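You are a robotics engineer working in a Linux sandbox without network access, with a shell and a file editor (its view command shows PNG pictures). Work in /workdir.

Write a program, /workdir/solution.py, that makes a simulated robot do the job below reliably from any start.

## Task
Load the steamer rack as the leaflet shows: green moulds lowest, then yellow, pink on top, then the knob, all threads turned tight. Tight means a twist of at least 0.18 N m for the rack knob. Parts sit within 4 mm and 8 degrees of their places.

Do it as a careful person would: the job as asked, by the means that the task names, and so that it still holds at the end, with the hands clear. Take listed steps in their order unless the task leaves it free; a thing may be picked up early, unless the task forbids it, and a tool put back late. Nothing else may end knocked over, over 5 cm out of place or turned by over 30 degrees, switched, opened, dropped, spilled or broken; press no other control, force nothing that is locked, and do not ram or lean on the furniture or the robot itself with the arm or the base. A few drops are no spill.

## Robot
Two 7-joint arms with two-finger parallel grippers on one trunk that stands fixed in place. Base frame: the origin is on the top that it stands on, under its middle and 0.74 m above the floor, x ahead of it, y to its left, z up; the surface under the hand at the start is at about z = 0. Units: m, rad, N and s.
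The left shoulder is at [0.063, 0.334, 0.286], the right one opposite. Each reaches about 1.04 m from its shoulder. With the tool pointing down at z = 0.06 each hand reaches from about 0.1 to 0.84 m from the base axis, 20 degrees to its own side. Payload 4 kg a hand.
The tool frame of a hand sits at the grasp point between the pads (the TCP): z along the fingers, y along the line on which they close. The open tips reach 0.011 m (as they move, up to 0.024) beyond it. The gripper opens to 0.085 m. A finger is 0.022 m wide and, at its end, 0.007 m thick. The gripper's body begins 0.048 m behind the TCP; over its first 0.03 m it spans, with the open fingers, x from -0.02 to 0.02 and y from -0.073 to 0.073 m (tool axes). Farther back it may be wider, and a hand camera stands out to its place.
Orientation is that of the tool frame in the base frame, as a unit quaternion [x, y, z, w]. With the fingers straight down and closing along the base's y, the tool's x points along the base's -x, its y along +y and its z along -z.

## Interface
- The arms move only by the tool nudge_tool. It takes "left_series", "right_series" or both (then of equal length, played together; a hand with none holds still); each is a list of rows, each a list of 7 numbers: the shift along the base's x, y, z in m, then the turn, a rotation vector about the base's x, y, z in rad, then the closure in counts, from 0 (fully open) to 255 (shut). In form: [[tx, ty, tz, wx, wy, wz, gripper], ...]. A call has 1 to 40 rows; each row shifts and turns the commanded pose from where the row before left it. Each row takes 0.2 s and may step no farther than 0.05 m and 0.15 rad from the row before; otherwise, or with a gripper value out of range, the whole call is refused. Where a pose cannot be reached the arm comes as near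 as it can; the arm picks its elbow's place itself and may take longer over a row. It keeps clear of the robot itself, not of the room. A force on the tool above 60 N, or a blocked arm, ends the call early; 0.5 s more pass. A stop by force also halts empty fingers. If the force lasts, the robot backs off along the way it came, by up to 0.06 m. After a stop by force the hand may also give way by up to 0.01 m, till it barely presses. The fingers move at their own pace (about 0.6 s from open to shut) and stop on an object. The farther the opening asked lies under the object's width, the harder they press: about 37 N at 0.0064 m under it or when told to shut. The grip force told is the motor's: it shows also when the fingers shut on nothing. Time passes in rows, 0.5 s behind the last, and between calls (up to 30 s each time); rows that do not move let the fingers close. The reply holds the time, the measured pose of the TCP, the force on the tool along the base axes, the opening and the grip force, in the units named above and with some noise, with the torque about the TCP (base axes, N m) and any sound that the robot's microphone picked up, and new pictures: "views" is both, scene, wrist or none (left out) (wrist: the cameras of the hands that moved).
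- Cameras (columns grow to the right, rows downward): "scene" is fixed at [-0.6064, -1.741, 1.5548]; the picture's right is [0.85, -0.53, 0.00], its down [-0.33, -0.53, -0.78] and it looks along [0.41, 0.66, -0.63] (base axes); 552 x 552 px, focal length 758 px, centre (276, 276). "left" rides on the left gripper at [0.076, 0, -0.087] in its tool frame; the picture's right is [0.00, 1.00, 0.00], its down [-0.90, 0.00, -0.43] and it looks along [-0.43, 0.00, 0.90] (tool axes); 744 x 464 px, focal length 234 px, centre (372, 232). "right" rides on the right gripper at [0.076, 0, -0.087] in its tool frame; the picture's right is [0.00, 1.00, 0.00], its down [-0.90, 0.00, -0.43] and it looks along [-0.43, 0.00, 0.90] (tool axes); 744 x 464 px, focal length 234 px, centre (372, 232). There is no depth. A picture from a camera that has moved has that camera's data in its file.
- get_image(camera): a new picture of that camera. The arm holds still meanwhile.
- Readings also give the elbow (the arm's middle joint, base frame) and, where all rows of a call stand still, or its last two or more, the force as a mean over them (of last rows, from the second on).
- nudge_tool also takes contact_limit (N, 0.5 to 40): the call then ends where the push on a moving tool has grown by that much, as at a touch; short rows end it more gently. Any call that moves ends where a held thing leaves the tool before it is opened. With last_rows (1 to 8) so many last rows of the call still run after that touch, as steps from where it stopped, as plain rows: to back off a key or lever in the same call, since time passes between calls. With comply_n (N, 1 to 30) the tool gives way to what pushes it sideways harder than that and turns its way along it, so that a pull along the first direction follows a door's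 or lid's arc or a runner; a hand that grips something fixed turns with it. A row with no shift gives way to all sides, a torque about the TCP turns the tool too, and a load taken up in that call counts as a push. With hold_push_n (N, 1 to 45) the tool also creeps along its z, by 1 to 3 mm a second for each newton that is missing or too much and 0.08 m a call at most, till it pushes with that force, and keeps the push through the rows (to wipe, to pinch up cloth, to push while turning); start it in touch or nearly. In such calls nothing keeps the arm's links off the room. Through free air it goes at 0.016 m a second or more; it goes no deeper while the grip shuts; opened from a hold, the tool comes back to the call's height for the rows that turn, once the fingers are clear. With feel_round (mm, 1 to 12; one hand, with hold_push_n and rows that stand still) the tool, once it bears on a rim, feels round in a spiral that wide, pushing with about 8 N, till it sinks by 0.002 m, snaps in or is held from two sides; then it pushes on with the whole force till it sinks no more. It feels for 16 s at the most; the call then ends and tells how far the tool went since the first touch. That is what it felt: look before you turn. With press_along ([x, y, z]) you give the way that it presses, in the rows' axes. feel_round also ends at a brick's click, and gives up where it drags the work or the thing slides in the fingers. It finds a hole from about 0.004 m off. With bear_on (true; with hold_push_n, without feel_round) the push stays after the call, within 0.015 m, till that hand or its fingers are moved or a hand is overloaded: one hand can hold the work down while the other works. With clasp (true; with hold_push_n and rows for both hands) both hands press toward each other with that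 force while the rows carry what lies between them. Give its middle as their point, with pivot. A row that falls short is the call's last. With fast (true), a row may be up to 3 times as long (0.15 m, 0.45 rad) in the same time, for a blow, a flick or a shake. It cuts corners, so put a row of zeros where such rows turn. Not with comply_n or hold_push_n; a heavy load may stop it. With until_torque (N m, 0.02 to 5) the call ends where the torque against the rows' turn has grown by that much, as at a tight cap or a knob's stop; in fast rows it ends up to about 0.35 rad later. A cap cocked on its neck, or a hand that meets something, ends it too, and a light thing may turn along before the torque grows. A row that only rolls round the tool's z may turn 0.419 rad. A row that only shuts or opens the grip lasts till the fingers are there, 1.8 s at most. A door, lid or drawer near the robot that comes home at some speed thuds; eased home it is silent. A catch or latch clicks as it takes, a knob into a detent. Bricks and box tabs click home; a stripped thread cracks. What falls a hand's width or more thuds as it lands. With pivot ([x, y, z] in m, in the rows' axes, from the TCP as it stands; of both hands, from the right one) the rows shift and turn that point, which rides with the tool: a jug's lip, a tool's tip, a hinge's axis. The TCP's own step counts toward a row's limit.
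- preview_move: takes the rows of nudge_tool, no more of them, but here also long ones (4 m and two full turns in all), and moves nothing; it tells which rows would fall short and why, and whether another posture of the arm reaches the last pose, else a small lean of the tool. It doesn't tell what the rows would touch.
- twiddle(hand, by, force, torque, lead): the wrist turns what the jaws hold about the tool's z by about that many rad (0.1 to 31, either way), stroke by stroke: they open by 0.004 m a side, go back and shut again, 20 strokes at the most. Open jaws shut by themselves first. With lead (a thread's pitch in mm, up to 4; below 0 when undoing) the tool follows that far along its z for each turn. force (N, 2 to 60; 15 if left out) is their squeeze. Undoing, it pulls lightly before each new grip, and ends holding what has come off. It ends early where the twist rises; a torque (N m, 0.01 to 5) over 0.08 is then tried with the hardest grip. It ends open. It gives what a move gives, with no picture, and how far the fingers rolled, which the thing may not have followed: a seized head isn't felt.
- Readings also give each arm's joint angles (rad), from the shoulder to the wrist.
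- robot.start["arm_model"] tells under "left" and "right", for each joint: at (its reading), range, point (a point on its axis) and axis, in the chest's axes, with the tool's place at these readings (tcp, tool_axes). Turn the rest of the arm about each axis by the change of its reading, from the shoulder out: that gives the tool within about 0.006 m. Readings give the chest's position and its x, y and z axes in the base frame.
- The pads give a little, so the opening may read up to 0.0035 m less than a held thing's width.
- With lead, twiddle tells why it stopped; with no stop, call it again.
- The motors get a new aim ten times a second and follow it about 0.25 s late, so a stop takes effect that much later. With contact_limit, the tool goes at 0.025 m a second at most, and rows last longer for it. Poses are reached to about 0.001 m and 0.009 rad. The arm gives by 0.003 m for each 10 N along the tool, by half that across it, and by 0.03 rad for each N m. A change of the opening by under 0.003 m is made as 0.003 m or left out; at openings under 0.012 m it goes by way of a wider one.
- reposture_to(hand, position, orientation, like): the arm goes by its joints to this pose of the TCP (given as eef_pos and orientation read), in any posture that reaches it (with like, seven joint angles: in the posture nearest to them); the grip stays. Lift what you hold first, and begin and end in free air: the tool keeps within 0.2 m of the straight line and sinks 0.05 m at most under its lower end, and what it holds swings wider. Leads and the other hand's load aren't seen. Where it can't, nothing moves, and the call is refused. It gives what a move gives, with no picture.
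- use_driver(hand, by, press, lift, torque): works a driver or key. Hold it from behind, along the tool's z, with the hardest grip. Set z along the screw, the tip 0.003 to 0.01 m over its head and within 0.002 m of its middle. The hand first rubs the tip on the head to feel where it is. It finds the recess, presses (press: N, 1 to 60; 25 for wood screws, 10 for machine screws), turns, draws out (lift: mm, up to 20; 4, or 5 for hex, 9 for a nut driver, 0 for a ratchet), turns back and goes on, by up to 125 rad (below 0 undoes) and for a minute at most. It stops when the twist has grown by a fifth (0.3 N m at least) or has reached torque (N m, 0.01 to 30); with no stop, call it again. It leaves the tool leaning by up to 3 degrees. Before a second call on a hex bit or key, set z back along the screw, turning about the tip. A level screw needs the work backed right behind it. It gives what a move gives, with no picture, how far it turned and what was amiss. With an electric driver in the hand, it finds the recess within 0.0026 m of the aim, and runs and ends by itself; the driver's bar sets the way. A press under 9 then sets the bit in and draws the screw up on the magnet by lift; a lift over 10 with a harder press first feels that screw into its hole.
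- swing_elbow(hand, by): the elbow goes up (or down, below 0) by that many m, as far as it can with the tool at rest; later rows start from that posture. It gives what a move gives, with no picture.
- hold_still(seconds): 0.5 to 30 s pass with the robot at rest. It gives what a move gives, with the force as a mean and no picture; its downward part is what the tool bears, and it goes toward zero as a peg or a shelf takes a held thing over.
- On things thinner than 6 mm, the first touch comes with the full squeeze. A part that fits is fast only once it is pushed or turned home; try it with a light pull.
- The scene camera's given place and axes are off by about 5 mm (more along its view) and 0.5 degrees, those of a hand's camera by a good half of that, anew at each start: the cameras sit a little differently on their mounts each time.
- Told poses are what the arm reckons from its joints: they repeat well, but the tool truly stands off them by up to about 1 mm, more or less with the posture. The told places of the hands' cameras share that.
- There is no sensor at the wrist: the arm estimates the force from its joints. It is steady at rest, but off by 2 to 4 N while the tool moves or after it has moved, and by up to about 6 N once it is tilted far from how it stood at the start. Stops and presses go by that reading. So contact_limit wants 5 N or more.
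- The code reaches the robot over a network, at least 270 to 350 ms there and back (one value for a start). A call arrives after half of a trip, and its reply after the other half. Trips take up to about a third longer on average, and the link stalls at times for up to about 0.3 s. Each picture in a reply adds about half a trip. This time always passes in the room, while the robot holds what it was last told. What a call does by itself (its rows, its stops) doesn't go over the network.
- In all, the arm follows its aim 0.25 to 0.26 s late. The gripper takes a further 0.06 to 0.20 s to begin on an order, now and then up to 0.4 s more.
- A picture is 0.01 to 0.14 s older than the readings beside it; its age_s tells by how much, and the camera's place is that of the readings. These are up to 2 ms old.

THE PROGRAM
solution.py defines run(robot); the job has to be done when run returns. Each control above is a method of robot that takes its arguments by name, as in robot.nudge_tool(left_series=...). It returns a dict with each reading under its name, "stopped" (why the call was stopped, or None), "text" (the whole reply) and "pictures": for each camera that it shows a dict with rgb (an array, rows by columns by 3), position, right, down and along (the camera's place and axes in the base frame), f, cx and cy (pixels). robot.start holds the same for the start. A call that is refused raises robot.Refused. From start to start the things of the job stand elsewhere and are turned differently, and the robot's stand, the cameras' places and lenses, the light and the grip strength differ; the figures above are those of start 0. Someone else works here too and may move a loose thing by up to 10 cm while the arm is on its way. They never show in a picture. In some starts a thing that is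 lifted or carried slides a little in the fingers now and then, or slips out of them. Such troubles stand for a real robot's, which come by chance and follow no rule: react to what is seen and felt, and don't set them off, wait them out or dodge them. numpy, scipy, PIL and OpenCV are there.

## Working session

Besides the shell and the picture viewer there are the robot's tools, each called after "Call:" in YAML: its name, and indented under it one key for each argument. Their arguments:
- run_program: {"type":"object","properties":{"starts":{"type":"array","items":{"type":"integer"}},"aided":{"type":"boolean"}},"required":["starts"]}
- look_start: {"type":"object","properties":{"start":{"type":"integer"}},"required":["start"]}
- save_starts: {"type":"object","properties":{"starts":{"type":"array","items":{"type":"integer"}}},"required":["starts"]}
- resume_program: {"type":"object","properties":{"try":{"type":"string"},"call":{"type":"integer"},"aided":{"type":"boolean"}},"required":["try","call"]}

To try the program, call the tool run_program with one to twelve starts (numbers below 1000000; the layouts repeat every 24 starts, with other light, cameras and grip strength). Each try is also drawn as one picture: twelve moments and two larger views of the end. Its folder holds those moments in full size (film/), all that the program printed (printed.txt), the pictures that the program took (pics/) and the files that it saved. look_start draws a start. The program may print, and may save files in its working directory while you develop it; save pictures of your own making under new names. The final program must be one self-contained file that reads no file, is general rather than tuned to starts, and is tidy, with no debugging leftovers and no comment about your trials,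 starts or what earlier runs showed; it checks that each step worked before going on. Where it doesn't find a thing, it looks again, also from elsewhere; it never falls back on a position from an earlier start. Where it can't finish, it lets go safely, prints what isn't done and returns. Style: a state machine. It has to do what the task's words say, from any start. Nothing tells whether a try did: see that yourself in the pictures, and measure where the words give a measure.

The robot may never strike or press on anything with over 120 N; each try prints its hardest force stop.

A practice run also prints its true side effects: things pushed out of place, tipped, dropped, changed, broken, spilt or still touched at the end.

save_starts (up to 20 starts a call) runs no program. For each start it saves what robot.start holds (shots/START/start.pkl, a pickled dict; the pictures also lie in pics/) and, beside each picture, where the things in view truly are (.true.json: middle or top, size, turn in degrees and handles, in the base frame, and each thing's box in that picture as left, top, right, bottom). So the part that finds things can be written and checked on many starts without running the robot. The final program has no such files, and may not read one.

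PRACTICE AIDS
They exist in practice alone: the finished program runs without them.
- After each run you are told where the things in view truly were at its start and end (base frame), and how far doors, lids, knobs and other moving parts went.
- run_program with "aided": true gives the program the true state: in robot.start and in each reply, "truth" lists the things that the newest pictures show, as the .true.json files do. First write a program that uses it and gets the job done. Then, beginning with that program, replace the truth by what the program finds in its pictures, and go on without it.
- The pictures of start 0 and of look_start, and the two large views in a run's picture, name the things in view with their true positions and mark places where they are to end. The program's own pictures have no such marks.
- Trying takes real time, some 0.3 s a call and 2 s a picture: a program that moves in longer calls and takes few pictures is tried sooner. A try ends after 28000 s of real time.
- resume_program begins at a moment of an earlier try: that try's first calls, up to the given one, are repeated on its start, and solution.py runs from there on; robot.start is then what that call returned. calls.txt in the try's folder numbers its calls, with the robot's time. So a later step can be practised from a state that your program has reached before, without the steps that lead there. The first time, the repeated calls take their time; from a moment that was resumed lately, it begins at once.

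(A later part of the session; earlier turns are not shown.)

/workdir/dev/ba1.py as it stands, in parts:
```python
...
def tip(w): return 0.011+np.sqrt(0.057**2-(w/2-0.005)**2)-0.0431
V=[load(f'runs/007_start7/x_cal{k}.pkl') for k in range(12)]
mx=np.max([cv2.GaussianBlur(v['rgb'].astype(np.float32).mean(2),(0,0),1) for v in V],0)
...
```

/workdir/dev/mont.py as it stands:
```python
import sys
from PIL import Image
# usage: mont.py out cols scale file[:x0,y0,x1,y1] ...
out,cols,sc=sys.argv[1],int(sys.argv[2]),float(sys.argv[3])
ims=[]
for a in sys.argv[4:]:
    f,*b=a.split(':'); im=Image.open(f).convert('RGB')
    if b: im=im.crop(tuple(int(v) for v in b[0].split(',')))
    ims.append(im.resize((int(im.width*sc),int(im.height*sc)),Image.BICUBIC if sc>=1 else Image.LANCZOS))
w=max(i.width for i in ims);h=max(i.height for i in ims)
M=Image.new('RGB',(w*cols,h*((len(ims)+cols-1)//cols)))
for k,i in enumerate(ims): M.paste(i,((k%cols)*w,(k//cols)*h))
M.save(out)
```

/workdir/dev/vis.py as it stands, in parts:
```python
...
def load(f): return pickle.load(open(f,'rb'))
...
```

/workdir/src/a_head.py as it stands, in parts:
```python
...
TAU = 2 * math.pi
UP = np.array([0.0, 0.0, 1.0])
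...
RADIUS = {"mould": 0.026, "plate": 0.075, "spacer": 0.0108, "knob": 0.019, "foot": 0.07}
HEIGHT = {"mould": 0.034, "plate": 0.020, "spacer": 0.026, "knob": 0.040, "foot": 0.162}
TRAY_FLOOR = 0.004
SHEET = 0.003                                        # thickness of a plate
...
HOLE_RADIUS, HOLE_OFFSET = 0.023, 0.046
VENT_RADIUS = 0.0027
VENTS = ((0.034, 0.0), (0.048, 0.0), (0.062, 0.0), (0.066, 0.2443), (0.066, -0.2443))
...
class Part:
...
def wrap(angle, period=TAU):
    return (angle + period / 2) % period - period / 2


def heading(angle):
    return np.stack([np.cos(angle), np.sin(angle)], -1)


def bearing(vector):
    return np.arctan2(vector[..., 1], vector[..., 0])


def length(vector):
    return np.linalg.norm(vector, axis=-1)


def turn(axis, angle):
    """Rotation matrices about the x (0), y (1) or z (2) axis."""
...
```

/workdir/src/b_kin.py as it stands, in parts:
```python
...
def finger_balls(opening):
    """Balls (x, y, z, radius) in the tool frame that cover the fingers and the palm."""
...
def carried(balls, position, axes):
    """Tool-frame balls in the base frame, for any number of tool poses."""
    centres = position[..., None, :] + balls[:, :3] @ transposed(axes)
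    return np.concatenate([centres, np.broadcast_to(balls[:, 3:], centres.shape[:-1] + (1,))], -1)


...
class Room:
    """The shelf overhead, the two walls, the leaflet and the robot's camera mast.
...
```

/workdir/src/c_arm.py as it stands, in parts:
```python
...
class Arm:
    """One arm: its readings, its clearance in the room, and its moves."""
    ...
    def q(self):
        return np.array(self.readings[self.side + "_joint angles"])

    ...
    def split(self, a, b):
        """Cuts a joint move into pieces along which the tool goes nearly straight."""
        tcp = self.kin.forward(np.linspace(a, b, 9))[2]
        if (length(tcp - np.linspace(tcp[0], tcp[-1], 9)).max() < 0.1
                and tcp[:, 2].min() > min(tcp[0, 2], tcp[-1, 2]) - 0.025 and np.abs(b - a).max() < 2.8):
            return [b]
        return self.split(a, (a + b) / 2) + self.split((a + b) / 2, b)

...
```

Call:
run_program:
  starts: [0,1,2]
  aided: true

```text
start 0: the program ran to its end; ended at 92 s after 30 calls; force stops 0; side effects: none; picture: runs/008_start0/film.png
truly, at the start (base frame, m): steamer rack foot middle [0.248, -0.143, 0.081], turned -149.0 degrees; steamer plate middle [0.258, 0.217, 0.014], turned -90.0 degrees; green cake mould middle [0.308, -0.39, 0.021], turned -90.0 degrees; green cake mould middle [0.23, -0.312, 0.021], turned -90.0 degrees; green cake mould middle [0.386, -0.468, 0.021], turned -90.0 degrees; rack spacer middle [0.371, 0.358, 0.013], turned -156.0 degrees; steamer plate middle [0.258, 0.053, 0.014], turned -90.0 degrees; yellow cake mould middle [0.091, -0.436, 0.017], turned -104.0 degrees; yellow cake mould middle [0.308, -0.312, 0.021], turned -90.0 degrees; yellow cake mould middle [0.386, -0.39, 0.021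], turned -90.0 degrees; rack spacer middle [0.434, 0.363, 0.013], turned 168.0 degrees; steamer plate middle [0.399, 0.135, 0.014], turned -90.0 degrees; pink cake mould middle [0.214, -0.451, 0.021], turned 169.0 degrees; pink cake mould middle [0.308, -0.468, 0.021], turned -90.0 degrees; pink cake mould middle [0.386, -0.312, 0.021], turned -90.0 degrees; rack knob middle [0.397, -0.123, 0.02], turned 35.0 degrees
truly, at the end (base frame, m): steamer rack foot middle [0.248, -0.143, 0.081], turned -149.0 degrees; steamer plate middle [0.258, 0.217, 0.014], turned -90.0 degrees; green cake mould middle [0.308, -0.39, 0.021], turned -90.0 degrees; green cake mould middle [0.23, -0.312, 0.021], turned -90.0 degrees; green cake mould middle [0.386, -0.468, 0.021], turned -90.0 degrees; rack spacer middle [0.371, 0.358, 0.013], turned -156.0 degrees; steamer plate middle [0.258, 0.053, 0.014], turned -90.0 degrees; yellow cake mould middle [0.091, -0.436, 0.017], turned -104.0 degrees; yellow cake mould middle [0.308, -0.312, 0.021], turned -90.0 degrees; yellow cake mould middle [0.386, -0.39, 0.021], turned -90.0 degrees; rack spacer middle [0.434, 0.363, 0.013], turned 168.0 degrees; steamer plate middle [0.399, 0.135, 0.014], turned -90.0 degrees; pink cake mould middle [0.214, -0.451, 0.021], turned 169.0 degrees; pink cake mould middle [0.308, -0.468, 0.021], turned -90.0 degrees; pink cake mould middle [0.386, -0.312, 0.021], turned -90.0 degrees; rack knob middle [0.397, -0.123, 0.02], turned 35.0 degrees
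0 az 180 -180 t 17.3 cpu 0.1 | 1 az -90 -90 t 21.9 cpu 0.1 | 2 the right arm has no room to stand there
3 az 90 -270 t 28.3 cpu 0.1 | 4 az 0 0 t 42.5 cpu 0.5 | 5 az -60 -90 t 47.6 cpu 0.1 | 6 az 180 -180 t 71.0 cpu 0.4 | 7 az 90 90 t 75.5 cpu 0.1 | 8 az -90 -90 t 88.4 cpu 0.1 | 9 az 0 0 t 91.7 cpu 0.1 |

start 1: the program ran to its end; ended at 73 s after 29 calls; force stops 0; side effects: none; picture: runs/008_start1/film.png
truly, at the start (base frame, m): steamer rack foot middle [0.193, -0.212, 0.081], turned 100.0 degrees; steamer plate middle [0.196, 0.164, 0.014], turned -90.0 degrees; green cake mould middle [0.258, -0.44, 0.021], turned -90.0 degrees; green cake mould middle [0.186, -0.341, 0.021], turned -92.0 degrees; green cake mould middle [0.336, -0.518, 0.021], turned -90.0 degrees; rack spacer middle [0.409, 0.287, 0.013], turned -148.0 degrees; steamer plate middle [0.196, 0.0, 0.014], turned -90.0 degrees; yellow cake mould middle [0.18, -0.518, 0.021], turned -90.0 degrees; yellow cake mould middle [0.258, -0.362, 0.021], turned -90.0 degrees; yellow cake mould middle [0.336, -0.44, 0.021], turned -90.0 degrees; rack spacer middle [0.32, 0.287, 0.013], turned -126.0 degrees; steamer plate middle [0.337, 0.082, 0.014], turned -90.0 degrees; pink cake mould middle [-0.012, -0.425, 0.017], turned 56.0 degrees; pink cake mould middle [0.258, -0.518, 0.021], turned -90.0 degrees; pink cake mould middle [0.336, -0.362, 0.021], turned -90.0 degrees; rack knob middle [0.372, -0.223, 0.02], turned 148.0 degrees
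truly, at the end (base frame, m): steamer rack foot middle [0.193, -0.212, 0.081], turned 100.0 degrees; steamer plate middle [0.196, 0.164, 0.014], turned -90.0 degrees; green cake mould middle [0.258, -0.44, 0.021], turned -90.0 degrees; green cake mould middle [0.186, -0.341, 0.021], turned -92.0 degrees; green cake mould middle [0.336, -0.518, 0.021], turned -90.0 degrees; rack spacer middle [0.409, 0.287, 0.013], turned -148.0 degrees; steamer plate middle [0.196, 0.0, 0.014], turned -90.0 degrees; yellow cake mould middle [0.18, -0.518, 0.021], turned -90.0 degrees; yellow cake mould middle [0.258, -0.362, 0.021], turned -90.0 degrees; yellow cake mould middle [0.336, -0.44, 0.021], turned -90.0 degrees; rack spacer middle [0.32, 0.287, 0.013], turned -126.0 degrees; steamer plate middle [0.337, 0.082, 0.014], turned -90.0 degrees; pink cake mould middle [-0.012, -0.425, 0.017], turned 56.0 degrees; pink cake mould middle [0.258, -0.518, 0.021], turned -90.0 degrees; pink cake mould middle [0.336, -0.362, 0.021], turned -90.0 degrees; rack knob middle [0.372, -0.223, 0.02], turned 148.0 degrees
0 az 180 -180 t 20.8 cpu 0.3 | 1 az -90 -90 t 24.1 cpu 0.1 | 2 the right arm has no room to stand there
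3 az 90 90 t 31.2 cpu 0.2 | 4 az 0 0 t 36.6 cpu 0.1 | 5 az -60 -60 t 39.6 cpu 0.1 | 6 az 180 -180 t 52.3 cpu 0.3 | 7 az 90 90 t 56.6 cpu 0.1 | 8 az -90 -90 t 69.2 cpu 0.1 | 9 az 0 0 t 72.2 cpu 0.1 |

start 2: the program ran to its end; ended at 93 s after 28 calls; force stops 0; side effects: none; picture: runs/008_start2/film.png
truly, at the start (base frame, m): steamer rack foot middle [0.239, -0.014, 0.081], turned 89.0 degrees; steamer plate middle [0.208, 0.367, 0.014], turned -90.0 degrees; green cake mould middle [0.241, -0.235, 0.021], turned 6.0 degrees; green cake mould middle [0.336, -0.318, 0.021], turned -90.0 degrees; rack spacer middle [0.23, 0.492, 0.013], turned -102.0 degrees; steamer plate middle [0.208, 0.203, 0.014], turned -90.0 degrees; yellow cake mould middle [0.18, -0.318, 0.021], turned -90.0 degrees; yellow cake mould middle [0.258, -0.162, 0.021], turned -90.0 degrees; yellow cake mould middle [0.336, -0.24, 0.021], turned -90.0 degrees; rack spacer middle [0.354, 0.506, 0.013], turned 25.0 degrees; steamer plate middle [0.349, 0.285, 0.014], turned -90.0 degrees; pink cake mould middle [-0.003, -0.23, 0.017], turned -125.0 degrees; pink cake mould middle [0.258, -0.318, 0.021], turned -90.0 degrees; pink cake mould middle [0.336, -0.162, 0.021], turned -90.0 degrees; rack knob middle [0.373, 0.134, 0.024], turned 131.0 degrees; steamer leaflet middle [0.497, -0.348, 0.133], turned -89.0 degrees
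truly, at the end (base frame, m): steamer rack foot middle [0.239, -0.014, 0.081], turned 89.0 degrees; steamer plate middle [0.208, 0.367, 0.014], turned -90.0 degrees; green cake mould middle [0.336, -0.318, 0.021], turned -90.0 degrees; rack spacer middle [0.23, 0.492, 0.013], turned -102.0 degrees; steamer plate middle [0.208, 0.203, 0.014], turned -90.0 degrees; yellow cake mould middle [0.18, -0.318, 0.021], turned -90.0 degrees; yellow cake mould middle [0.336, -0.24, 0.021], turned -90.0 degrees; rack spacer middle [0.354, 0.506, 0.013], turned 25.0 degrees; steamer plate middle [0.349, 0.285, 0.014], turned -90.0 degrees; pink cake mould middle [-0.003, -0.23, 0.017], turned -125.0 degrees; pink cake mould middle [0.258, -0.318, 0.021], turned -90.0 degrees; rack knob middle [0.373, 0.134, 0.024], turned 131.0 degrees; rack tray middle [0.278, 0.285, 0.007], turned -90.0 degrees; red tea towel middle [0.247, -0.475, 0.018], its own corners [[0.303, -0.417, 0.001], [0.341, -0.461, 0.001], [0.15, -0.561, 0.001], [0.179, -0.359, 0.01]], 24% lying open
0 az 180 -180 t 12.5 cpu 0.1 | 1 az -90 -90 t 18.3 cpu 0.1 | 2 the right arm has no room to stand there
3 az 90 -270 t 24.5 cpu 0.1 | 4 az 0 0 t 38.5 cpu 0.5 | 5 az -60 -90 t 43.6 cpu 0.1 | 6 az 180 -180 t 71.7 cpu 0.9 | 7 az 90 90 t 77.0 cpu 0.1 | 8 az -90 -90 t 89.6 cpu 0.1 | 9 az 0 0 t 92.7 cpu 0.1 |
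```

```bash
cd /workdir; cat runs/008_start2/calls.txt | cut -c1-160; ls runs/008_start2/pics; rm -f pics/z.png; python dev/mont.py pics/z.png 3 0.8 $(ls runs/008_start2/pics/*.png | grep -v 000_)
```

```text
1 4.9 s reposture_to
2 12.5 s reposture_to
3 12.9 s get_image
4 18.3 s reposture_to
5 18.6 s get_image
6 24.5 s reposture_to
7 24.9 s get_image
8 30.2 s reposture_to
9 35.0 s reposture_to
10 38.5 s reposture_to
11 38.9 s get_image
12 43.6 s reposture_to
13 43.9 s get_image
14 49.0 s reposture_to
15 53.2 s reposture_to
16 57.5 s reposture_to
17 61.3 s reposture_to
18 64.7 s reposture_to
19 67.9 s reposture_to
20 71.7 s reposture_to
21 72.0 s get_image
22 77.0 s reposture_to
23 77.3 s get_image
24 83.7 s reposture_to
25 89.6 s reposture_to
26 89.9 s get_image
27 92.7 s reposture_to
28 93.1 s get_image
000_left.json
000_left.png
000_right.json
000_right.png
000_scene.json
000_scene.png
004_right.json
004_right.png
007_right.json
007_right.png
010_right.json
010_right.png
016_right.json
016_right.png
019_right.json
019_right.png
031_left.json
031_left.png
034_left.json
034_left.png
039_left.json
039_left.png
041_left.json
041_left.png
```

View /workdir/pics/z.png

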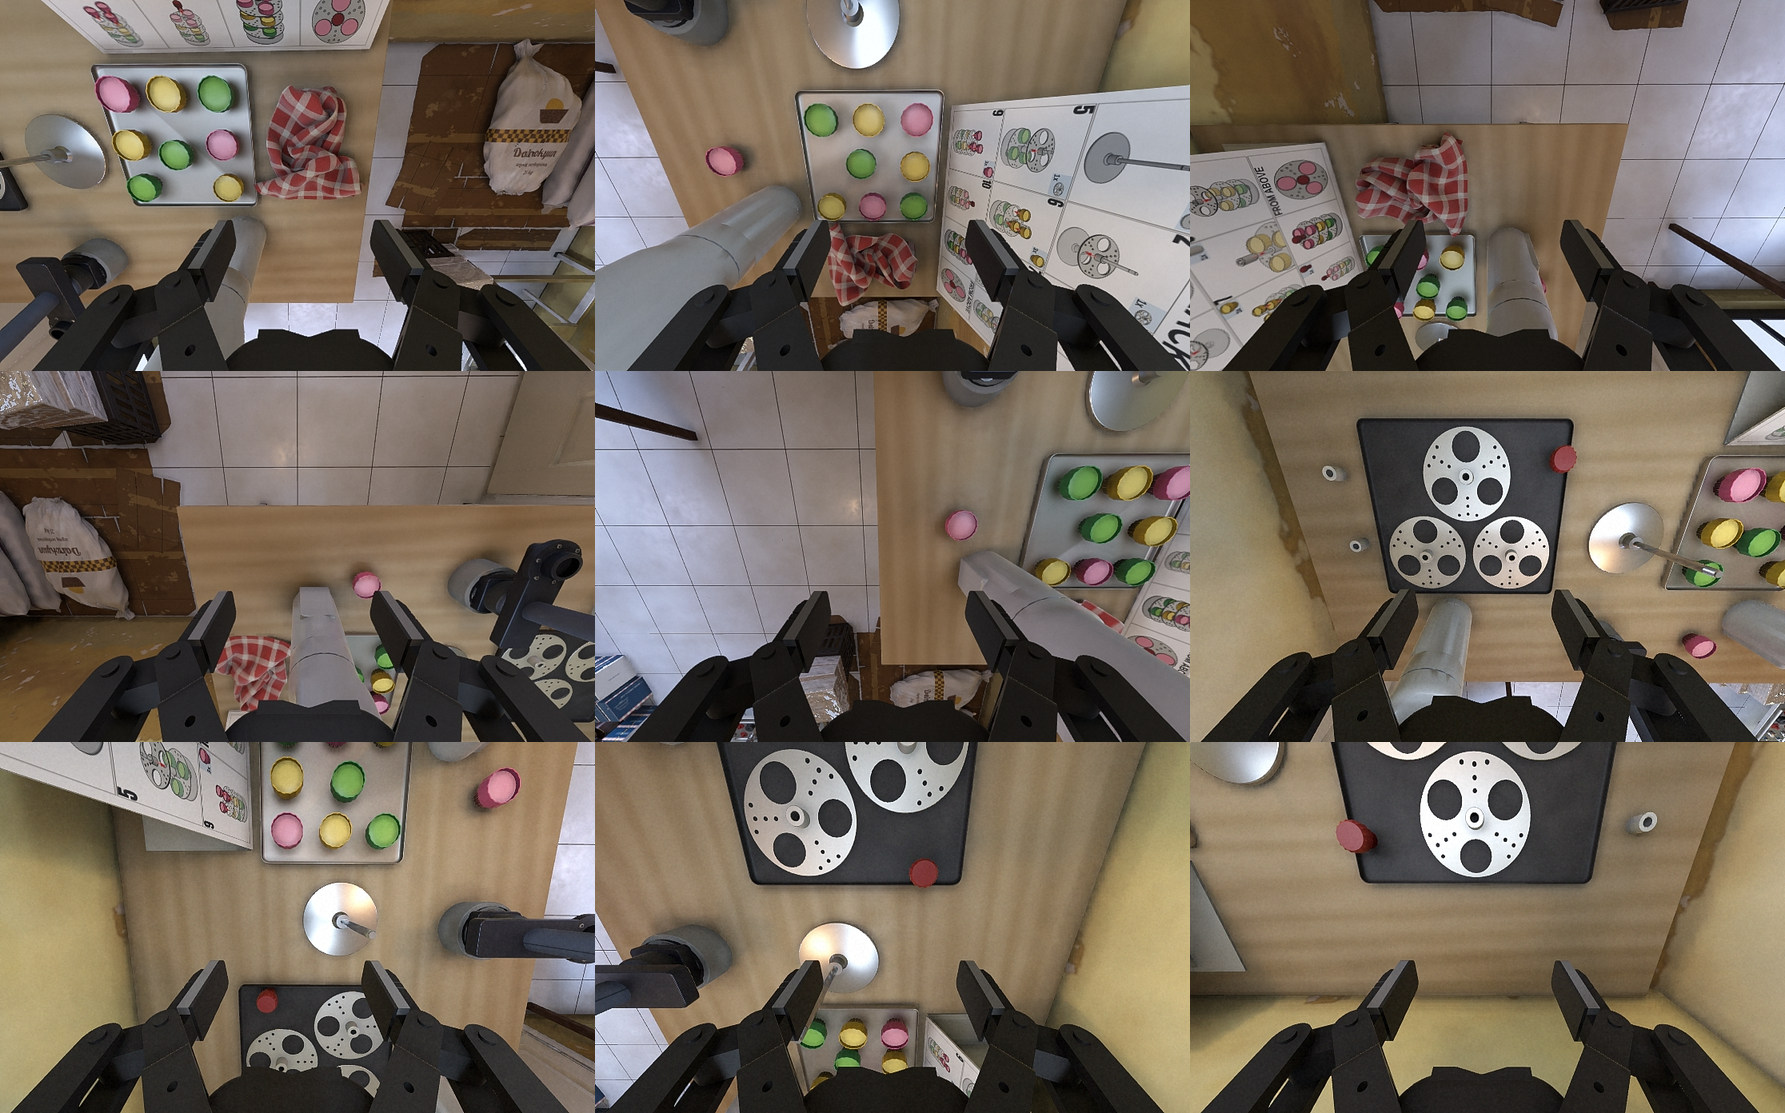

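```bash
cd /workdir; cat > src/d_vision.py <<'E'
# ------------------------------------------------------------------------------------ pictures

class Shot:
    """A hand camera's picture, and which of its pixels the robot itself does not hide."""

    def __init__(self, arm, picture):
        self.arm = arm
        self.origin = np.array(picture["position"])
        self.frame = Rotation.from_matrix(np.column_stack([picture[k] for k in ("right", "down", "along")])).as_matrix()
        self.focal, self.centre = picture["f"], np.array([picture["cx"], picture["cy"]]) - 0.5
        self.rgb = cv2.GaussianBlur(np.asarray(picture["rgb"], np.float32), (0, 0), 0.7)
        self.clear = np.ones(self.rgb.shape[:2], np.uint8)
        self.hide(carried(finger_balls(arm.opening), arm.position, arm.axes))
        self.hide([(x, y, z, radius) for x, y, radius, bottom, top in (arm.column, arm.other.column, *Room.MAST)
                   for z in np.arange(bottom, min(top, self.origin[2]), radius / 2)])
        self.rgb *= 170 / np.percentile(self.rgb[self.clear > 0].max(-1), 70)

    def camera(self, mount=None):
        mount = self.arm.mount if mount is None else mount
        return self.origin + self.frame @ mount[:3], self.frame @ Rotation.from_rotvec(mount[3:]).as_matrix()

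    @property
    def eye(self):
        return self.camera()[0]

    def project(self, points, mount=None):
        eye, frame = self.camera(mount)
        rays = (points - eye) @ frame
        return self.centre + self.focal * rays[..., :2] / np.maximum(rays[..., 2:], 1e-3)

    def hide(self, balls):
        around = heading(np.arange(12) * TAU / 12)
        for ball in np.asarray(balls):
            ray = ball[:3] - self.eye
            if ray @ self.frame[:, 2] > 1.5 * ball[3]:
                across = np.linalg.svd(ray[None])[2][1:]
                rim = self.project(ball[:3] + 1.1 * ball[3] * around @ across)
                cv2.fillConvexPoly(self.clear, np.int32(np.clip(np.round(rim), -5000, 5000)), 0)

    def read(self, pixels):
        """Colours at a 2-D array of pixel places, and whether they are in sight."""
        pixels = np.float32(np.clip(pixels, -5000, 5000))
        return (cv2.remap(self.rgb, pixels, None, cv2.INTER_LINEAR, borderMode=cv2.BORDER_REPLICATE),
                cv2.remap(self.clear, pixels, None, cv2.INTER_NEAREST) > 0)

    def colours(self, xy, z, radii):
        """The colours on level circles, by radius and by 36 bearings; NaN where hidden."""
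        points = xy + np.multiply.outer(radii, heading(np.arange(36) * TAU / 36))
        rgb, seen = self.read(self.project(np.dstack([points, np.full(points.shape[:2], z)])))
        return np.where(seen[..., None], rgb, np.nan)


# -------------------------------------------------------------------------------- finding parts

ROUND_EDGES = {"mould": (0.036, (0.0255,)), "knob": (0.042, (0.0185,)), "spacer": (0.028, (0.0105, 0.006)),
               "plate": (0.006, (0.075,)), "foot": (0.003, (0.07,))}     # height, and radii of circles
WIDEST_VIEW = 1.15                                   # tangent of the angle from straight down


def roundness(shot, z, radii):
    """A map of how much of these level circles shows as an edge, for each place of their middle."""
    pixel = (shot.eye[2] - z) / shot.focal
    steps = np.arange(-round(WIDEST_VIEW * shot.focal), round(WIDEST_VIEW * shot.focal) + 1) * pixel
    grid = np.dstack(np.meshgrid(shot.eye[0] + steps, shot.eye[1] + steps))
    rgb, seen = shot.read(shot.project(np.dstack([grid, np.full(grid.shape[:2], z)])))
    seen = np.float32(cv2.erode(np.uint8(seen), np.ones((3, 3), np.uint8)))
    dx, dy = (cv2.Sobel(rgb, cv2.CV_32F, *order) / 8 for order in ((1, 0), (0, 1)))
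    xx, yy, xy = (np.einsum("ijk,ijk->ij", a, b) for a, b in ((dx, dx), (dy, dy), (dx, dy)))
    weight = seen / (xx + yy + 40)
    half = int(max(radii) / pixel) + 5
    offsets = np.dstack(np.meshgrid(*[np.arange(-half, half + 1)] * 2))
    rings = [np.exp(-0.5 * ((length(offsets) - radius / pixel) / 0.9) ** 2) for radius in radii]
    ring = sum(ring / ring.sum() for ring in rings) / len(rings)
    score = (cv2.filter2D((xx - yy) * weight, -1, ring * np.cos(2 * bearing(offsets)))
             + cv2.filter2D(2 * xy * weight, -1, ring * np.sin(2 * bearing(offsets))))
    return grid, score / np.maximum(cv2.filter2D(seen, -1, ring, borderType=cv2.BORDER_CONSTANT), 0.75)


def colour_name(rgb):
    """The name of the colour that nearly all of these samples have, if there is one."""
    rgb = rgb[np.isfinite(rgb).all(-1)]
    if len(rgb) < 30:
        return ""
    hue, saturation, _ = cv2.cvtColor(np.float32(rgb[None]), cv2.COLOR_RGB2HSV)[0].T
    for name, middle, spread in (("green", 105, 35), ("yellow", 48, 16), ("pink", 350, 28)):
        if np.mean((np.abs(wrap(hue - middle, 360)) < spread) & (saturation > 0.14)) > 0.8:
            return name
    return ""


def hole_pattern(shot, xy, z):
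    """How plainly three dark holes show round this place, and the bearing of one of them."""
    grey = shot.colours(xy, z, (0.036, 0.046, 0.056)).mean(-1)
    if np.isfinite(grey).mean() < 0.5:
        return 0.0, 0.0
    wave = np.nanmean((np.nanmean(grey) - grey) * np.exp(3j * np.arange(36) * TAU / 36))
    return abs(wave) / np.nanmean(grey), np.angle(wave) / 3


def identify(shot, kind, xy):
    """The part, if what lies inside a round edge at this place looks like one of its kind."""
    z = ROUND_EDGES[kind][0]
    if kind == "mould":
        colour = colour_name(shot.colours(xy, z, (0.005, 0.011, 0.017)))
        return Part(kind, xy, TRAY_FLOOR / 2, colour=colour) if colour else None
    if kind == "knob":
        fits = colour_name(shot.colours(xy, z, (0.004, 0.009, 0.014))) == "pink"
        return Part(kind, xy, TRAY_FLOOR / 2) if fits else None
    if kind == "spacer":
        bore, top = shot.colours(xy, z, (0.002, 0.0083)).mean(-1)
        return Part(kind, xy, TRAY_FLOOR / 2) if np.mean(top > 1.1 * bore.mean()) > 0.8 else None
    strength, yaw = hole_pattern(shot, xy, z)
    if kind == "plate":
        return Part(kind, xy, TRAY_FLOOR, yaw) if strength > 0.2 else None
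    return Part(kind, xy) if strength < 0.15 else None


def detect(shot, kinds, least=0.3):
    """The loose parts of these kinds that a picture seems to show, with their scores, best first."""
    found = []
    for kind in kinds:
        grid, score = roundness(shot, *ROUND_EDGES[kind])
        peaks = (score > least) & (score >= cv2.dilate(score, np.ones((15, 15), np.uint8)))
        found += [(value, identify(shot, kind, xy)) for value, xy in zip(score[peaks], grid[peaks])]
    return sorted([entry for entry in found if entry[1]], key=lambda entry: -entry[0])


E
cat > dev/off.py <<'E'
"""offline helpers: load the sources, make arms from saved readings"""
import glob, pickle, sys, os, json, time
for f in sorted(glob.glob('/workdir/src/*.py')): exec(compile(open(f).read(), f, 'exec'))
np.set_printoptions(precision=3, suppress=True, linewidth=220)
class FakeRobot:
    class Refused(Exception): pass
    def __init__(s, n): s.start = pickle.load(open(f'/workdir/shots/{n%24}/start.pkl', 'rb'))
def make_arms(n):
    robot = FakeRobot(n); room = Room(); readings = dict(robot.start)
    arms = {s: Arm(robot, s, readings, room) for s in ("left", "right")}
    arms["left"].other, arms["right"].other = arms["right"], arms["left"]
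    return arms, readings, room
KINDS = {'foot':'foot','plate':'plate','mould':'mould','spacer':'spacer','knob':'knob'}
def truth_parts(truth):
    out = []
    for t in truth:
        k = t['name'].split()[-1]
        if k in KINDS:
            c = t['centre']; col = t['name'].split()[0] if k == 'mould' else ''
            out.append(Part(k, np.array(c[:2]), round(c[2] - HEIGHT[k] / 2, 4), math.radians(t['yaw'] + 90), col))
    return out
def merge(parts):
    out = []
    for p in parts:
        if not any(p.kind == o.kind and length(p.xy - o.xy) < 0.01 for o in out): out.append(p)
    return out
def load_survey(d):
    n = int(d.rstrip('/').split('start')[-1]); arms, readings, room = make_arms(n)
    shots = []; truth = []
    for v in pickle.load(open(d + '/survey.pkl', 'rb')):
        readings.update(v['readings']); s = Shot(arms[v['side']], v['picture']); s.i = v['i']; s.raw = v['picture']['rgb']; shots.append(s); truth += truth_parts(v['truth'] or [])
    return arms, shots, merge(truth)
E
cat > dev/t_det.py <<'E'
exec(open('/workdir/dev/off.py').read())
for d in sys.argv[1:]:
    arms, shots, truth = load_survey(d)
    print(d, len(truth))
    for s in shots:
        t=time.time(); F = detect(s, list(ROUND_EDGES), 0.25); t=time.time()-t
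        good={}; bad=[]
        for sc,p in F:
            m=[q for q in truth if q.name==p.name and length(q.xy-p.xy)<0.012]
            if m: good.setdefault(p.kind,[]).append(f'{sc:.2f}')
            else:
                near=[q.kind for q in truth if length(q.xy-p.xy)<RADIUS[q.kind]+.005]
                bad.append(f"{p.name}:{sc:.2f}"+(f"@{near[0]}" if near else f"({p.xy[0]:.2f},{p.xy[1]:.2f})"))
        print(s.i, round(t,2), {k:' '.join(v) for k,v in good.items()}, '\n     BAD', len(bad), [b for b in bad if '@' not in b][:5])
E
python dev/t_det.py runs/008_start2 runs/008_start0
```

```text
runs/008_start2 16
0 0.59 {'mould': '0.86 0.85 0.85 0.85 0.83 0.81 0.80 0.80'} 
     BAD 68 ['knob:0.59(0.23,-0.50)', 'spacer:0.49(0.21,-0.42)', 'pink mould:0.45(0.32,-0.49)', 'spacer:0.38(0.17,-0.51)', 'foot:0.37(0.35,-0.86)']
1 0.53 {'mould': '0.83 0.80 0.80 0.79 0.78 0.77 0.68 0.68 0.67', 'foot': '0.60'} 
     BAD 60 ['spacer:0.48(0.45,-0.19)', 'knob:0.44(0.32,-0.50)', 'knob:0.41(0.24,-0.50)', 'knob:0.41(0.24,-0.40)', 'spacer:0.39(0.18,-0.51)']
3 0.53 {'mould': '0.84 0.59 0.48'} 
     BAD 58 ['spacer:0.59(-0.28,-0.39)', 'knob:0.46(0.16,-0.48)', 'knob:0.45(0.17,-0.54)', 'knob:0.44(0.23,-0.49)', 'pink mould:0.44(0.17,-0.55)']
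4 0.51 {'mould': '0.70'} 
     BAD 29 ['knob:0.52(0.15,-0.46)', 'knob:0.52(0.15,-0.49)', 'knob:0.46(0.16,-0.43)', 'pink mould:0.39(0.15,-0.50)', 'spacer:0.39(0.20,-0.51)']
5 0.5 {'mould': '0.81 0.74 0.55', 'foot': '0.34'} 
     BAD 27 ['spacer:0.39(-0.42,-0.09)', 'foot:0.34(-0.49,-0.30)', 'foot:0.34(-0.49,-0.17)', 'foot:0.33(-0.28,-0.50)', 'foot:0.28(0.29,-0.20)']
6 0.52 {'plate': '0.95 0.92 0.91', 'spacer': '0.88 0.88', 'foot': '0.69', 'knob': '0.63'} 
     BAD 23 ['spacer:0.42(0.18,-0.13)', 'spacer:0.34(0.34,-0.13)', 'pink mould:0.31(0.34,-0.12)', 'yellow mould:0.31(0.25,0.60)', 'knob:0.31(0.34,-0.12)']
7 0.5 {'plate': '0.88 0.65', 'mould': '0.83 0.83 0.82 0.82 0.81 0.81', 'foot': '0.73', 'knob': '0.68'} 
     BAD 29 ['foot:0.38(0.57,-0.27)', 'spacer:0.34(0.59,-0.22)', 'foot:0.34(0.20,-0.26)', 'spacer:0.31(0.47,-0.18)', 'foot:0.29(0.30,-0.18)']
8 0.43 {'plate': '0.87 0.61', 'knob': '0.75', 'foot': '0.73', 'mould': '0.47 0.47'} 
     BAD 10 ['knob:0.42(0.34,-0.12)', 'yellow mould:0.29(0.26,0.09)', 'yellow mould:0.28(0.27,0.09)']
9 0.41 {'plate': '0.91', 'spacer': '0.89', 'knob': '0.50', 'foot': '0.28'} 
     BAD 6 ['yellow mould:0.27(0.52,0.60)', 'yellow mould:0.26(0.50,0.60)']
runs/008_start0 16
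0 0.38 {'mould': '0.91 0.86 0.85 0.85 0.84 0.81 0.81 0.72 0.71', 'foot': '0.72', 'knob': '0.68'} 
     BAD 47 ['knob:0.48(0.24,-0.60)', 'spacer:0.48(0.38,-0.15)', 'knob:0.40(0.37,-0.61)', 'knob:0.40(0.28,-0.64)', 'pink mould:0.38(0.23,-0.59)']
1 0.37 {'knob': '0.80', 'foot': '0.80', 'mould': '0.79 0.79 0.77 0.74 0.68 0.68 0.67 0.56'} 
     BAD 20 ['yellow mould:0.37(0.66,-0.34)', 'spacer:0.35(0.25,-0.54)', 'foot:0.33(0.35,-0.41)', 'foot:0.32(0.49,-0.42)', 'knob:0.31(0.28,-0.52)']
3 0.4 {'mould': '0.82 0.80 0.75 0.73 0.72 0.70 0.66'} 
     BAD 55 ['spacer:0.48(-0.26,-0.44)', 'knob:0.47(0.28,-0.64)', 'spacer:0.41(0.26,-0.56)', 'knob:0.40(0.33,-0.57)', 'knob:0.39(0.24,-0.65)']
4 0.39 {'mould': '0.75'} 
     BAD 13 ['pink mould:0.57(0.19,-0.52)', 'knob:0.38(0.17,-0.45)', 'foot:0.38(-0.30,-0.68)', 'spacer:0.37(0.20,-0.52)', 'knob:0.35(0.18,-0.52)']
5 0.39 {'mould': '0.76', 'foot': '0.60'} 
     BAD 11 ['spacer:0.44(-0.41,-0.14)', 'foot:0.35(-0.26,-0.56)', 'foot:0.32(-0.26,-0.58)', 'foot:0.28(-0.48,-0.22)', 'foot:0.27(-0.48,-0.35)']
6 0.42 {'plate': '0.98 0.98 0.96', 'spacer': '0.91 0.88', 'foot': '0.63'} 
     BAD 34 ['spacer:0.45(0.39,-0.09)', 'foot:0.28(0.10,0.04)', 'foot:0.28(0.32,-0.10)']
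7 0.41 {'plate': '0.97 0.95 0.91', 'foot': '0.80', 'knob': '0.75'} 
     BAD 25 ['knob:0.55(0.38,-0.28)', 'foot:0.28(0.34,-0.32)']
8 0.34 {'plate': '0.98 0.96 0.94', 'foot': '0.77', 'knob': '0.61'} 
     BAD 14 ['spacer:0.46(0.39,-0.09)', 'yellow mould:0.25(0.41,-0.04)']
9 0.3 {'plate': '0.96', 'spacer': '0.92 0.90'} 
     BAD 7 ['foot:0.28(0.43,0.02)', 'spacer:0.26(0.30,0.13)']
```

```bash
cd /workdir; cat > dev/t_mask.py <<'E'
exec(open('/workdir/dev/off.py').read())
arms, shots, truth = load_survey('runs/008_start2')
ims=[]
for s in [shots[i] for i in (1,2,3,6)]:
    im=np.clip(s.rgb,0,255).copy(); im[s.clear==0]=im[s.clear==0]*.6+(0,0,100)
    for sc,p in detect(s, list(ROUND_EDGES), 0.4):
        uv=s.project(np.r_[p.xy,ROUND_EDGES[p.kind][0]]); cv2.putText(im,f'{p.kind[0]}{sc*100:.0f}',tuple(np.int32(uv)),0,.4,(0,255,255),1)
    ims.append(im)
cv2.imwrite('pics/z.png',np.vstack([np.hstack(ims[:2]),np.hstack(ims[2:])])[...,::-1])
E
rm -f pics/z.png; python dev/t_mask.py
```

```text
[ WARN:0@2.773] global loadsave.cpp:1063 imwrite_ Unsupported depth image for selected encoder is fallbacked to CV_8U.
```

View /workdir/pics/z.png

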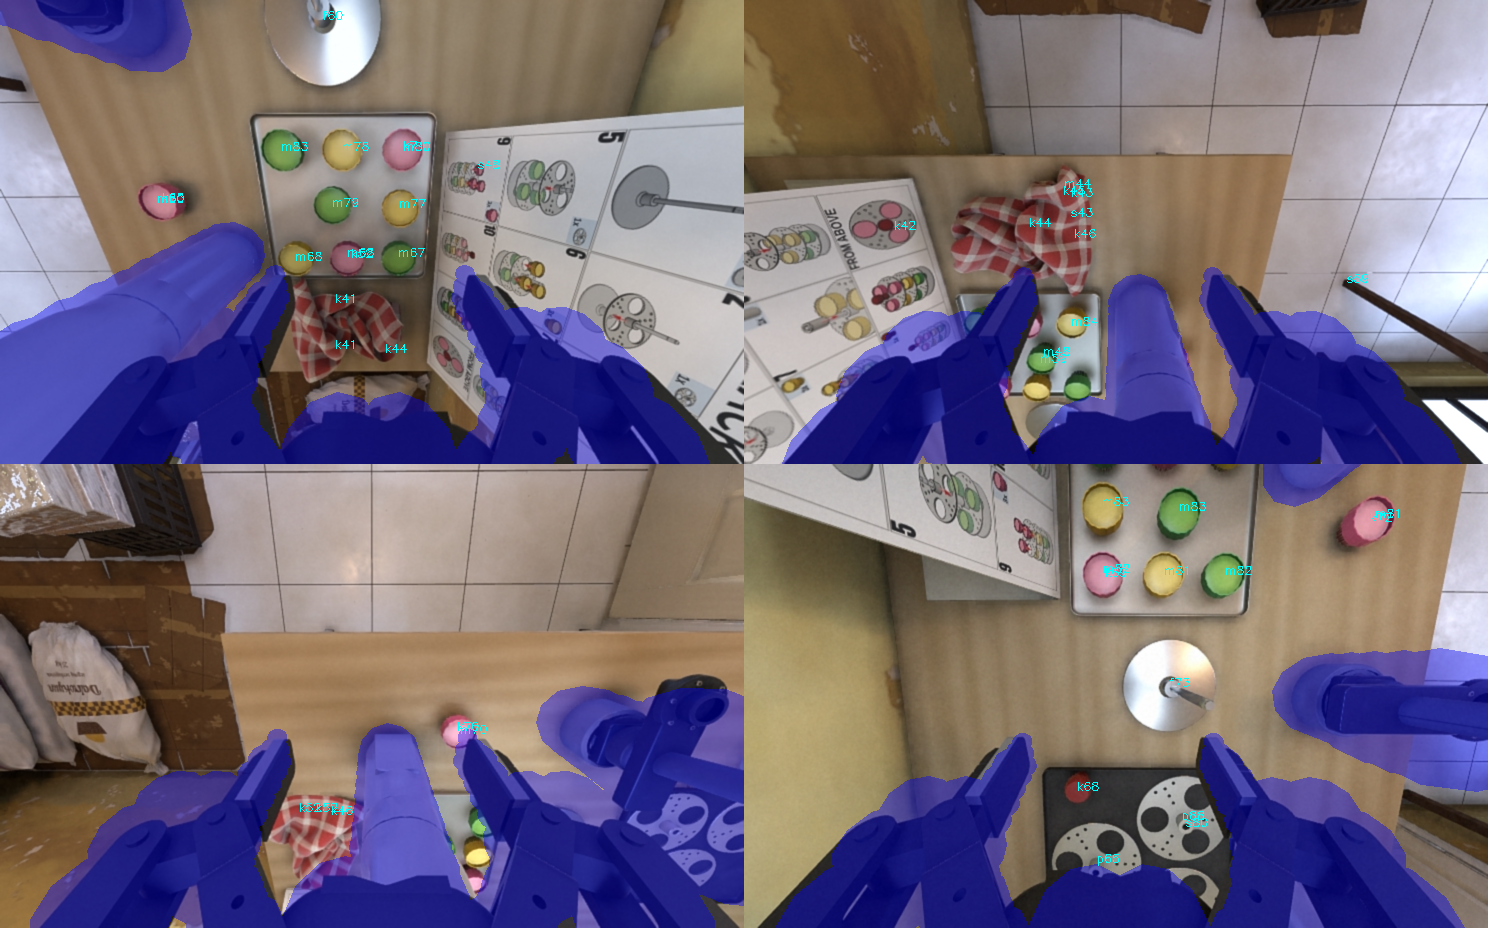

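```bash
cd /workdir; cat > src/e_fit.py <<'E'
# ------------------------------------------------------------------------------ measuring parts

def circle(radius, z, count, brighter=0, at=(0.0, 0.0)):
    """Rows of (point, outward direction, side): `brighter` is 1 outside, -1 inside, 0 unknown."""
    outward = heading(np.arange(count) * TAU / count)
    return np.column_stack([at + radius * outward, np.full(count, z), outward, np.zeros(count), np.full(count, brighter)])


def plate_circles():
    rows = [circle(RADIUS["plate"], SHEET, 60, -1)]
    for angle in np.arange(3) * TAU / 3:
        rows.append(circle(HOLE_RADIUS, SHEET, 24, 1, HOLE_OFFSET * heading(angle)))
        rows += [circle(VENT_RADIUS, SHEET, 6, 1, out * heading(angle + TAU / 6 + by)) for out, by in VENTS]
    return np.vstack(rows)


CIRCLES = {"plate": plate_circles(), "foot": circle(RADIUS["foot"], 0.003, 90),
           "mould": circle(0.0255, HEIGHT["mould"], 60), "knob": circle(0.0185, HEIGHT["knob"], 48),
           "spacer": np.vstack([circle(RADIUS["spacer"], HEIGHT["spacer"], 32), circle(0.006, HEIGHT["spacer"], 24, 1)])}


def placed(rows, state):
    """Rows of a part's circles in the base frame, for its state (x, y, base, yaw)."""
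    spin = turn(2, state[3]).T
    return rows[:, :3] @ spin + state[:3], rows[:, 3:6] @ spin


def find_edges(shot, rows, state, window):
    """Looks across each point of the circles for the strongest edge within `window` pixels.

    Gives the rows for which there is one, where it is, the way across it, and how many were in sight."""
    points, outward = placed(rows, state)
    pixels = shot.project(points)
    along = shot.project(points + 1e-4 * np.cross(UP, outward)) - pixels
    across = along[:, ::-1] * (-1, 1) / (length(along)[:, None] + 1e-12)
    steps = np.arange(-window - 1, window + 1.01, 0.5)
    rgb, seen = shot.read(pixels[:, None] + steps[:, None] * across[:, None])
    slope = rgb[:, 2:] - rgb[:, :-2]
    strength = np.where(rows[:, 6:] == 0, length(slope) / math.sqrt(3), rows[:, 6:] * slope.mean(-1))
    best = (strength[:, 1:-1] * (1 - 0.5 * (steps[2:-2] / window) ** 2)).argmax(1) + 1
    before, peak, after = (strength[np.arange(len(rows)), best + k] for k in (-1, 0, 1))
    offset = steps[best + 1] + 0.25 * (before - after) / np.minimum(before - 2 * peak + after, -1e-6)
    rays = points - shot.eye
    in_sight = seen.all(1) & (length(rays[:, :2]) < -WIDEST_VIEW * rays[:, 2])
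    good = in_sight & (peak > 4) & (peak >= np.maximum(before, after))
    return rows[good], (pixels + offset[:, None] * across)[good], across[good], in_sight.sum()


E
cat > dev/t_ba.py <<'E'
exec(open('/workdir/dev/off.py').read())
# explore edge geometry: BA with free radii / heights
def st(p): return np.r_[p.xy,p.base,p.yaw]
def ba(shots, parts, windows, geo=None):
    arm=shots[0].arm
    for w in windows:
        E=[(s,k,*find_edges(s,CIRCLES[p.kind],st(p),w)[:3]) for s in shots for k,p in enumerate(parts)]
        E=[e for e in E if len(e[2])>8]
        def res(x):
            out=[]
            for s,k,rows,pix,ac in E:
                p=parts[k]; v=st(p); v[[0,1,3]]+=x[6+3*k:9+3*k]
                out.append(((s.project(placed(rows,v)[0],x[:6])-pix)*ac).sum(1))
            return np.concatenate(out+[x[6:]*10,x[:3]*100,x[3:6]*100])
        r=least_squares(res,np.r_[arm.mount,np.zeros(3*len(parts))],loss='cauchy',f_scale=max(.3,w/6),x_scale=1e-3,max_nfev=8)
        arm.mount=r.x[:6]
        for k,p in enumerate(parts): p.xy=p.xy+r.x[6+3*k:8+3*k]; p.yaw+=r.x[8+3*k]
    print(arm.side,len(shots),'n',len(r.fun),'med',np.median(abs(r.fun)).round(3),'mount',arm.mount[:3]*1000,np.degrees(arm.mount[3:]))
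import copy
for d in sys.argv[1:]:
    arms, shots, truth = load_survey(d)
    for side,kinds in (('left',('plate',)),('left',('plate','foot')),('left',('mould',)),('left',('mould','foot')),('right',('mould','foot'))):
        S=[s for s in shots if s.arm.side==side]; arms[side].mount=np.zeros(6)
        P=[copy.deepcopy(p) for p in truth if p.kind in kinds]; T=[p for p in truth if p.kind in kinds]
        print(kinds,end=' '); ba(S,P,[6,4,2.5,2])
        print('     ',np.array([(p.xy-t.xy)*1000 for p,t in zip(P,T)]).round(1).tolist()[:6])
E
python dev/t_ba.py runs/008_start{0,1,2}
```

```text
('plate',) left 4 n 2075 med 0.278 mount [ 0.425 -0.252 -2.564] [ 0.014 -0.352  0.006]
      [[0.1, 0.7], [0.0, 0.6], [0.2, 0.7]]
('plate', 'foot') left 4 n 2186 med 0.267 mount [ 0.416 -0.112 -2.518] [ 0.039 -0.346  0.005]
      [[-1.4, -0.6], [0.1, 0.7], [0.0, 0.5], [0.2, 0.6]]
('mould',) left 4 n 33 med 0.0 mount [0. 0. 0.] [0. 0. 0.]
      [[0.0, 0.0], [0.0, 0.0], [0.0, 0.0], [0.0, 0.0], [0.0, 0.0], [0.0, 0.0]]
('mould', 'foot') left 4 n 194 med 0.116 mount [ 4.152  4.341 -2.56 ] [ 0.903 -0.952 -0.005]
      [[-1.5, -2.1], [0.0, 0.0], [0.0, 0.0], [0.0, 0.0], [0.0, 0.0], [0.0, 0.0]]
('mould', 'foot') right 5 n 1326 med 0.196 mount [ 2.944  0.036 -5.341] [0.215 0.054 0.03 ]
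      [[-1.8, 0.6], [0.1, 0.3], [-0.1, 0.2], [0.4, 0.4], [-0.3, 0.2], [0.1, 0.5]]
('plate',) left 4 n 1833 med 0.198 mount [3.88  0.296 7.185] [-0.078 -0.174 -0.112]
      [[-0.7, -1.1], [-0.7, -1.1], [-0.6, -1.0]]
('plate', 'foot') left 4 n 1920 med 0.2 mount [3.905 0.402 7.221] [-0.059 -0.176 -0.105]
      [[-3.4, -3.3], [-0.7, -1.1], [-0.7, -1.0], [-0.6, -1.0]]
('mould',) left 4 n 33 med 0.0 mount [0. 0. 0.] [0. 0. 0.]
      [[0.0, 0.0], [0.0, 0.0], [0.0, 0.0], [0.0, 0.0], [0.0, 0.0], [0.0, 0.0]]
('mould', 'foot') left 4 n 125 med 0.076 mount [10.585 -2.461  3.505] [-0.14  -1.187 -0.006]
      [[-4.8, -6.1], [0.0, 0.0], [0.0, 0.0], [0.0, 0.0], [0.0, 0.0], [0.0, 0.0]]
('mould', 'foot') right 5 n 1434 med 0.177 mount [-0.731  1.683 -1.952] [ 0.039 -0.473  0.307]
      [[-2.1, 2.8], [-0.7, -1.0], [-1.0, -0.7], [-0.6, -1.3], [-1.3, -1.2], [-0.6, -0.8]]
('plate',) left 4 n 1487 med 0.107 mount [ 1.81  -0.73   3.341] [-0.035 -0.037 -0.148]
      [[1.1, -0.7], [1.1, -0.7], [1.3, -0.7]]
('plate', 'foot') left 4 n 1663 med 0.125 mount [ 2.098 -0.907  3.371] [-0.059 -0.088 -0.165]
      [[-0.8, -4.6], [1.1, -0.7], [1.1, -0.7], [1.3, -0.7]]
('mould',) left 4 n 350 med 0.122 mount [1.042 1.076 0.075] [ 0.328  0.126 -0.002]
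      [[-0.5, -4.0], [-1.0, -2.6], [0.0, 0.0], [0.0, 0.0], [0.2, -2.4], [0.7, -3.8]]
('mould', 'foot') left 4 n 563 med 0.234 mount [2.95  3.564 4.986] [ 0.935 -0.285 -0.026]
      [[-0.2, -2.6], [0.5, -2.3], [1.4, -1.2], [-0.0, 0.0], [0.0, 0.0], [1.1, -1.1]]
('mould', 'foot') right 5 n 1218 med 0.234 mount [-2.307  0.256  0.454] [ 0.41  -0.121  0.47 ]
      [[2.3, 3.7], [2.0, -0.5], [1.9, 0.5], [2.9, -2.0], [0.8, -0.7], [2.8, 0.0]]
```

```bash
cd /workdir; cat > dev/t_prof.py <<'E'
exec(open('/workdir/dev/t_ba.py').read().split('import copy')[0])
import copy
# radial profiles against obliqueness: picture of mean edge strength over (slope, radial offset)
arms, readings, room = make_arms(7)
def oldshot(f):
    v=pickle.load(open(f,'rb')); readings.update(v['read']); return Shot(arms['left'],v)
sets=[]
S=[oldshot(f'runs/007_start7/x_cal{k}.pkl') for k in range(12)]
T=merge(truth_parts(json.load(open('shots/7/pics/000_scene.true.json'))['things'] if 0 else pickle.load(open('runs/004_start7/x_rod3.pkl','rb'))['truth']+pickle.load(open('runs/004_start7/x_tray.pkl','rb'))['truth']))
S+=[oldshot(f'runs/004_start7/x_{k}.pkl') for k in ('plate','plate2','knob','spacer','rod','rod2','rod3')]
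sets.append((S,T))
for d in sys.argv[1:]:
    a,sh,tr=load_survey(d); sets.append(([s for s in sh if s.arm.side=='left'],tr))
out=[]
for S,T in sets:
    P=[copy.deepcopy(p) for p in T if p.kind=='plate']; ba(S,P,[6,4,2.5,2])
    off=np.mean([p.xy-t.xy for p,t in zip(P,[t for t in T if t.kind=='plate'])],0); print(off*1000)
    for t in T: t.xy=t.xy+off
pickle.dump([( [(s.rgb,s.clear,s.origin,s.frame,s.focal,s.centre,s.arm.mount) for s in S],[(t.kind,t.xy,t.base,t.yaw,t.colour) for t in T]) for S,T in sets],open('/tmp/sets.pkl','wb'))
def table(kind,r0,z0,span):
    offs=np.arange(-span,span,span/150); bins=np.arange(-1.0,1.01,0.05); acc=np.zeros((len(bins),len(offs))); cnt=acc*0+1e-3
    for S,T in sets:
        for s in S:
            for t in T:
                if t.kind!=kind: continue
                e=heading(np.arange(180)*TAU/180); z=t.base+z0
                pts=t.xy+(r0+offs)[None,:,None]*e[:,None]
                rgb,seen=s.read(s.project(np.dstack([pts,np.full(pts.shape[:2],z)])))
                g=length(np.gradient(rgb,axis=1)); g/=g.max(1,keepdims=True)+.3
                ray=t.xy+r0*e-s.eye[:2]; sl=(ray*e).sum(1)/(s.eye[2]-z)
                ok=seen.all(1)&(length(ray)<1.1*(s.eye[2]-z))&(abs(sl)<1)
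                b=np.round((sl+1)/.05).astype(int); w=1/(s.eye[2]-z)**2
                np.add.at(acc,b[ok],g[ok]*w); np.add.at(cnt,b[ok],w)
    im=acc/cnt; im=np.uint8(255*im/im.max()); im=cv2.cvtColor(cv2.resize(im,(600,410),interpolation=cv2.INTER_NEAREST),cv2.COLOR_GRAY2BGR)
    for mm in range(-int(span*1000),int(span*1000)+1):
        x=int(300+mm/1000/span*300); im[::(2 if mm==0 else 8),min(x,599)]=(0,0,255)
        if mm%2==0: cv2.putText(im,str(mm),(x-6,405),0,.4,(0,255,255))
    im[205,::3]=(0,255,0); im[305,::6]=(0,255,0); im[105,::6]=(0,255,0); cv2.putText(im,f'{kind} r{r0} z{z0}  top=near(-1) bottom=far(+1)',(5,15),0,.5,(0,255,255))
    return im
ims=[table('foot',.07,.003,.008),table('plate',.075,.003,.004),table('mould',.025,.034,.008),table('knob',.0185,.04,.006),table('spacer',.008,.026,.006),table('plate',.009,.02,.006)]
cv2.imwrite('pics/z.png',np.vstack([np.hstack(ims[:3]),np.hstack(ims[3:])]))
E
rm -f pics/z.png; python dev/t_prof.py runs/008_start{0,1,2}
```

```text
left 19 n 7189 med 0.151 mount [1.203 0.015 4.974] [-0.218 -0.032  0.281]
[0.06  1.417]
left 4 n 2075 med 0.278 mount [ 0.425 -0.252 -2.564] [ 0.014 -0.352  0.006]
[0.1   0.654]
left 4 n 1833 med 0.198 mount [3.88  0.296 7.185] [-0.078 -0.174 -0.112]
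[-0.674 -1.053]
left 4 n 1487 med 0.107 mount [ 1.81  -0.73   3.341] [-0.035 -0.037 -0.148]
[ 1.169 -0.739]
```

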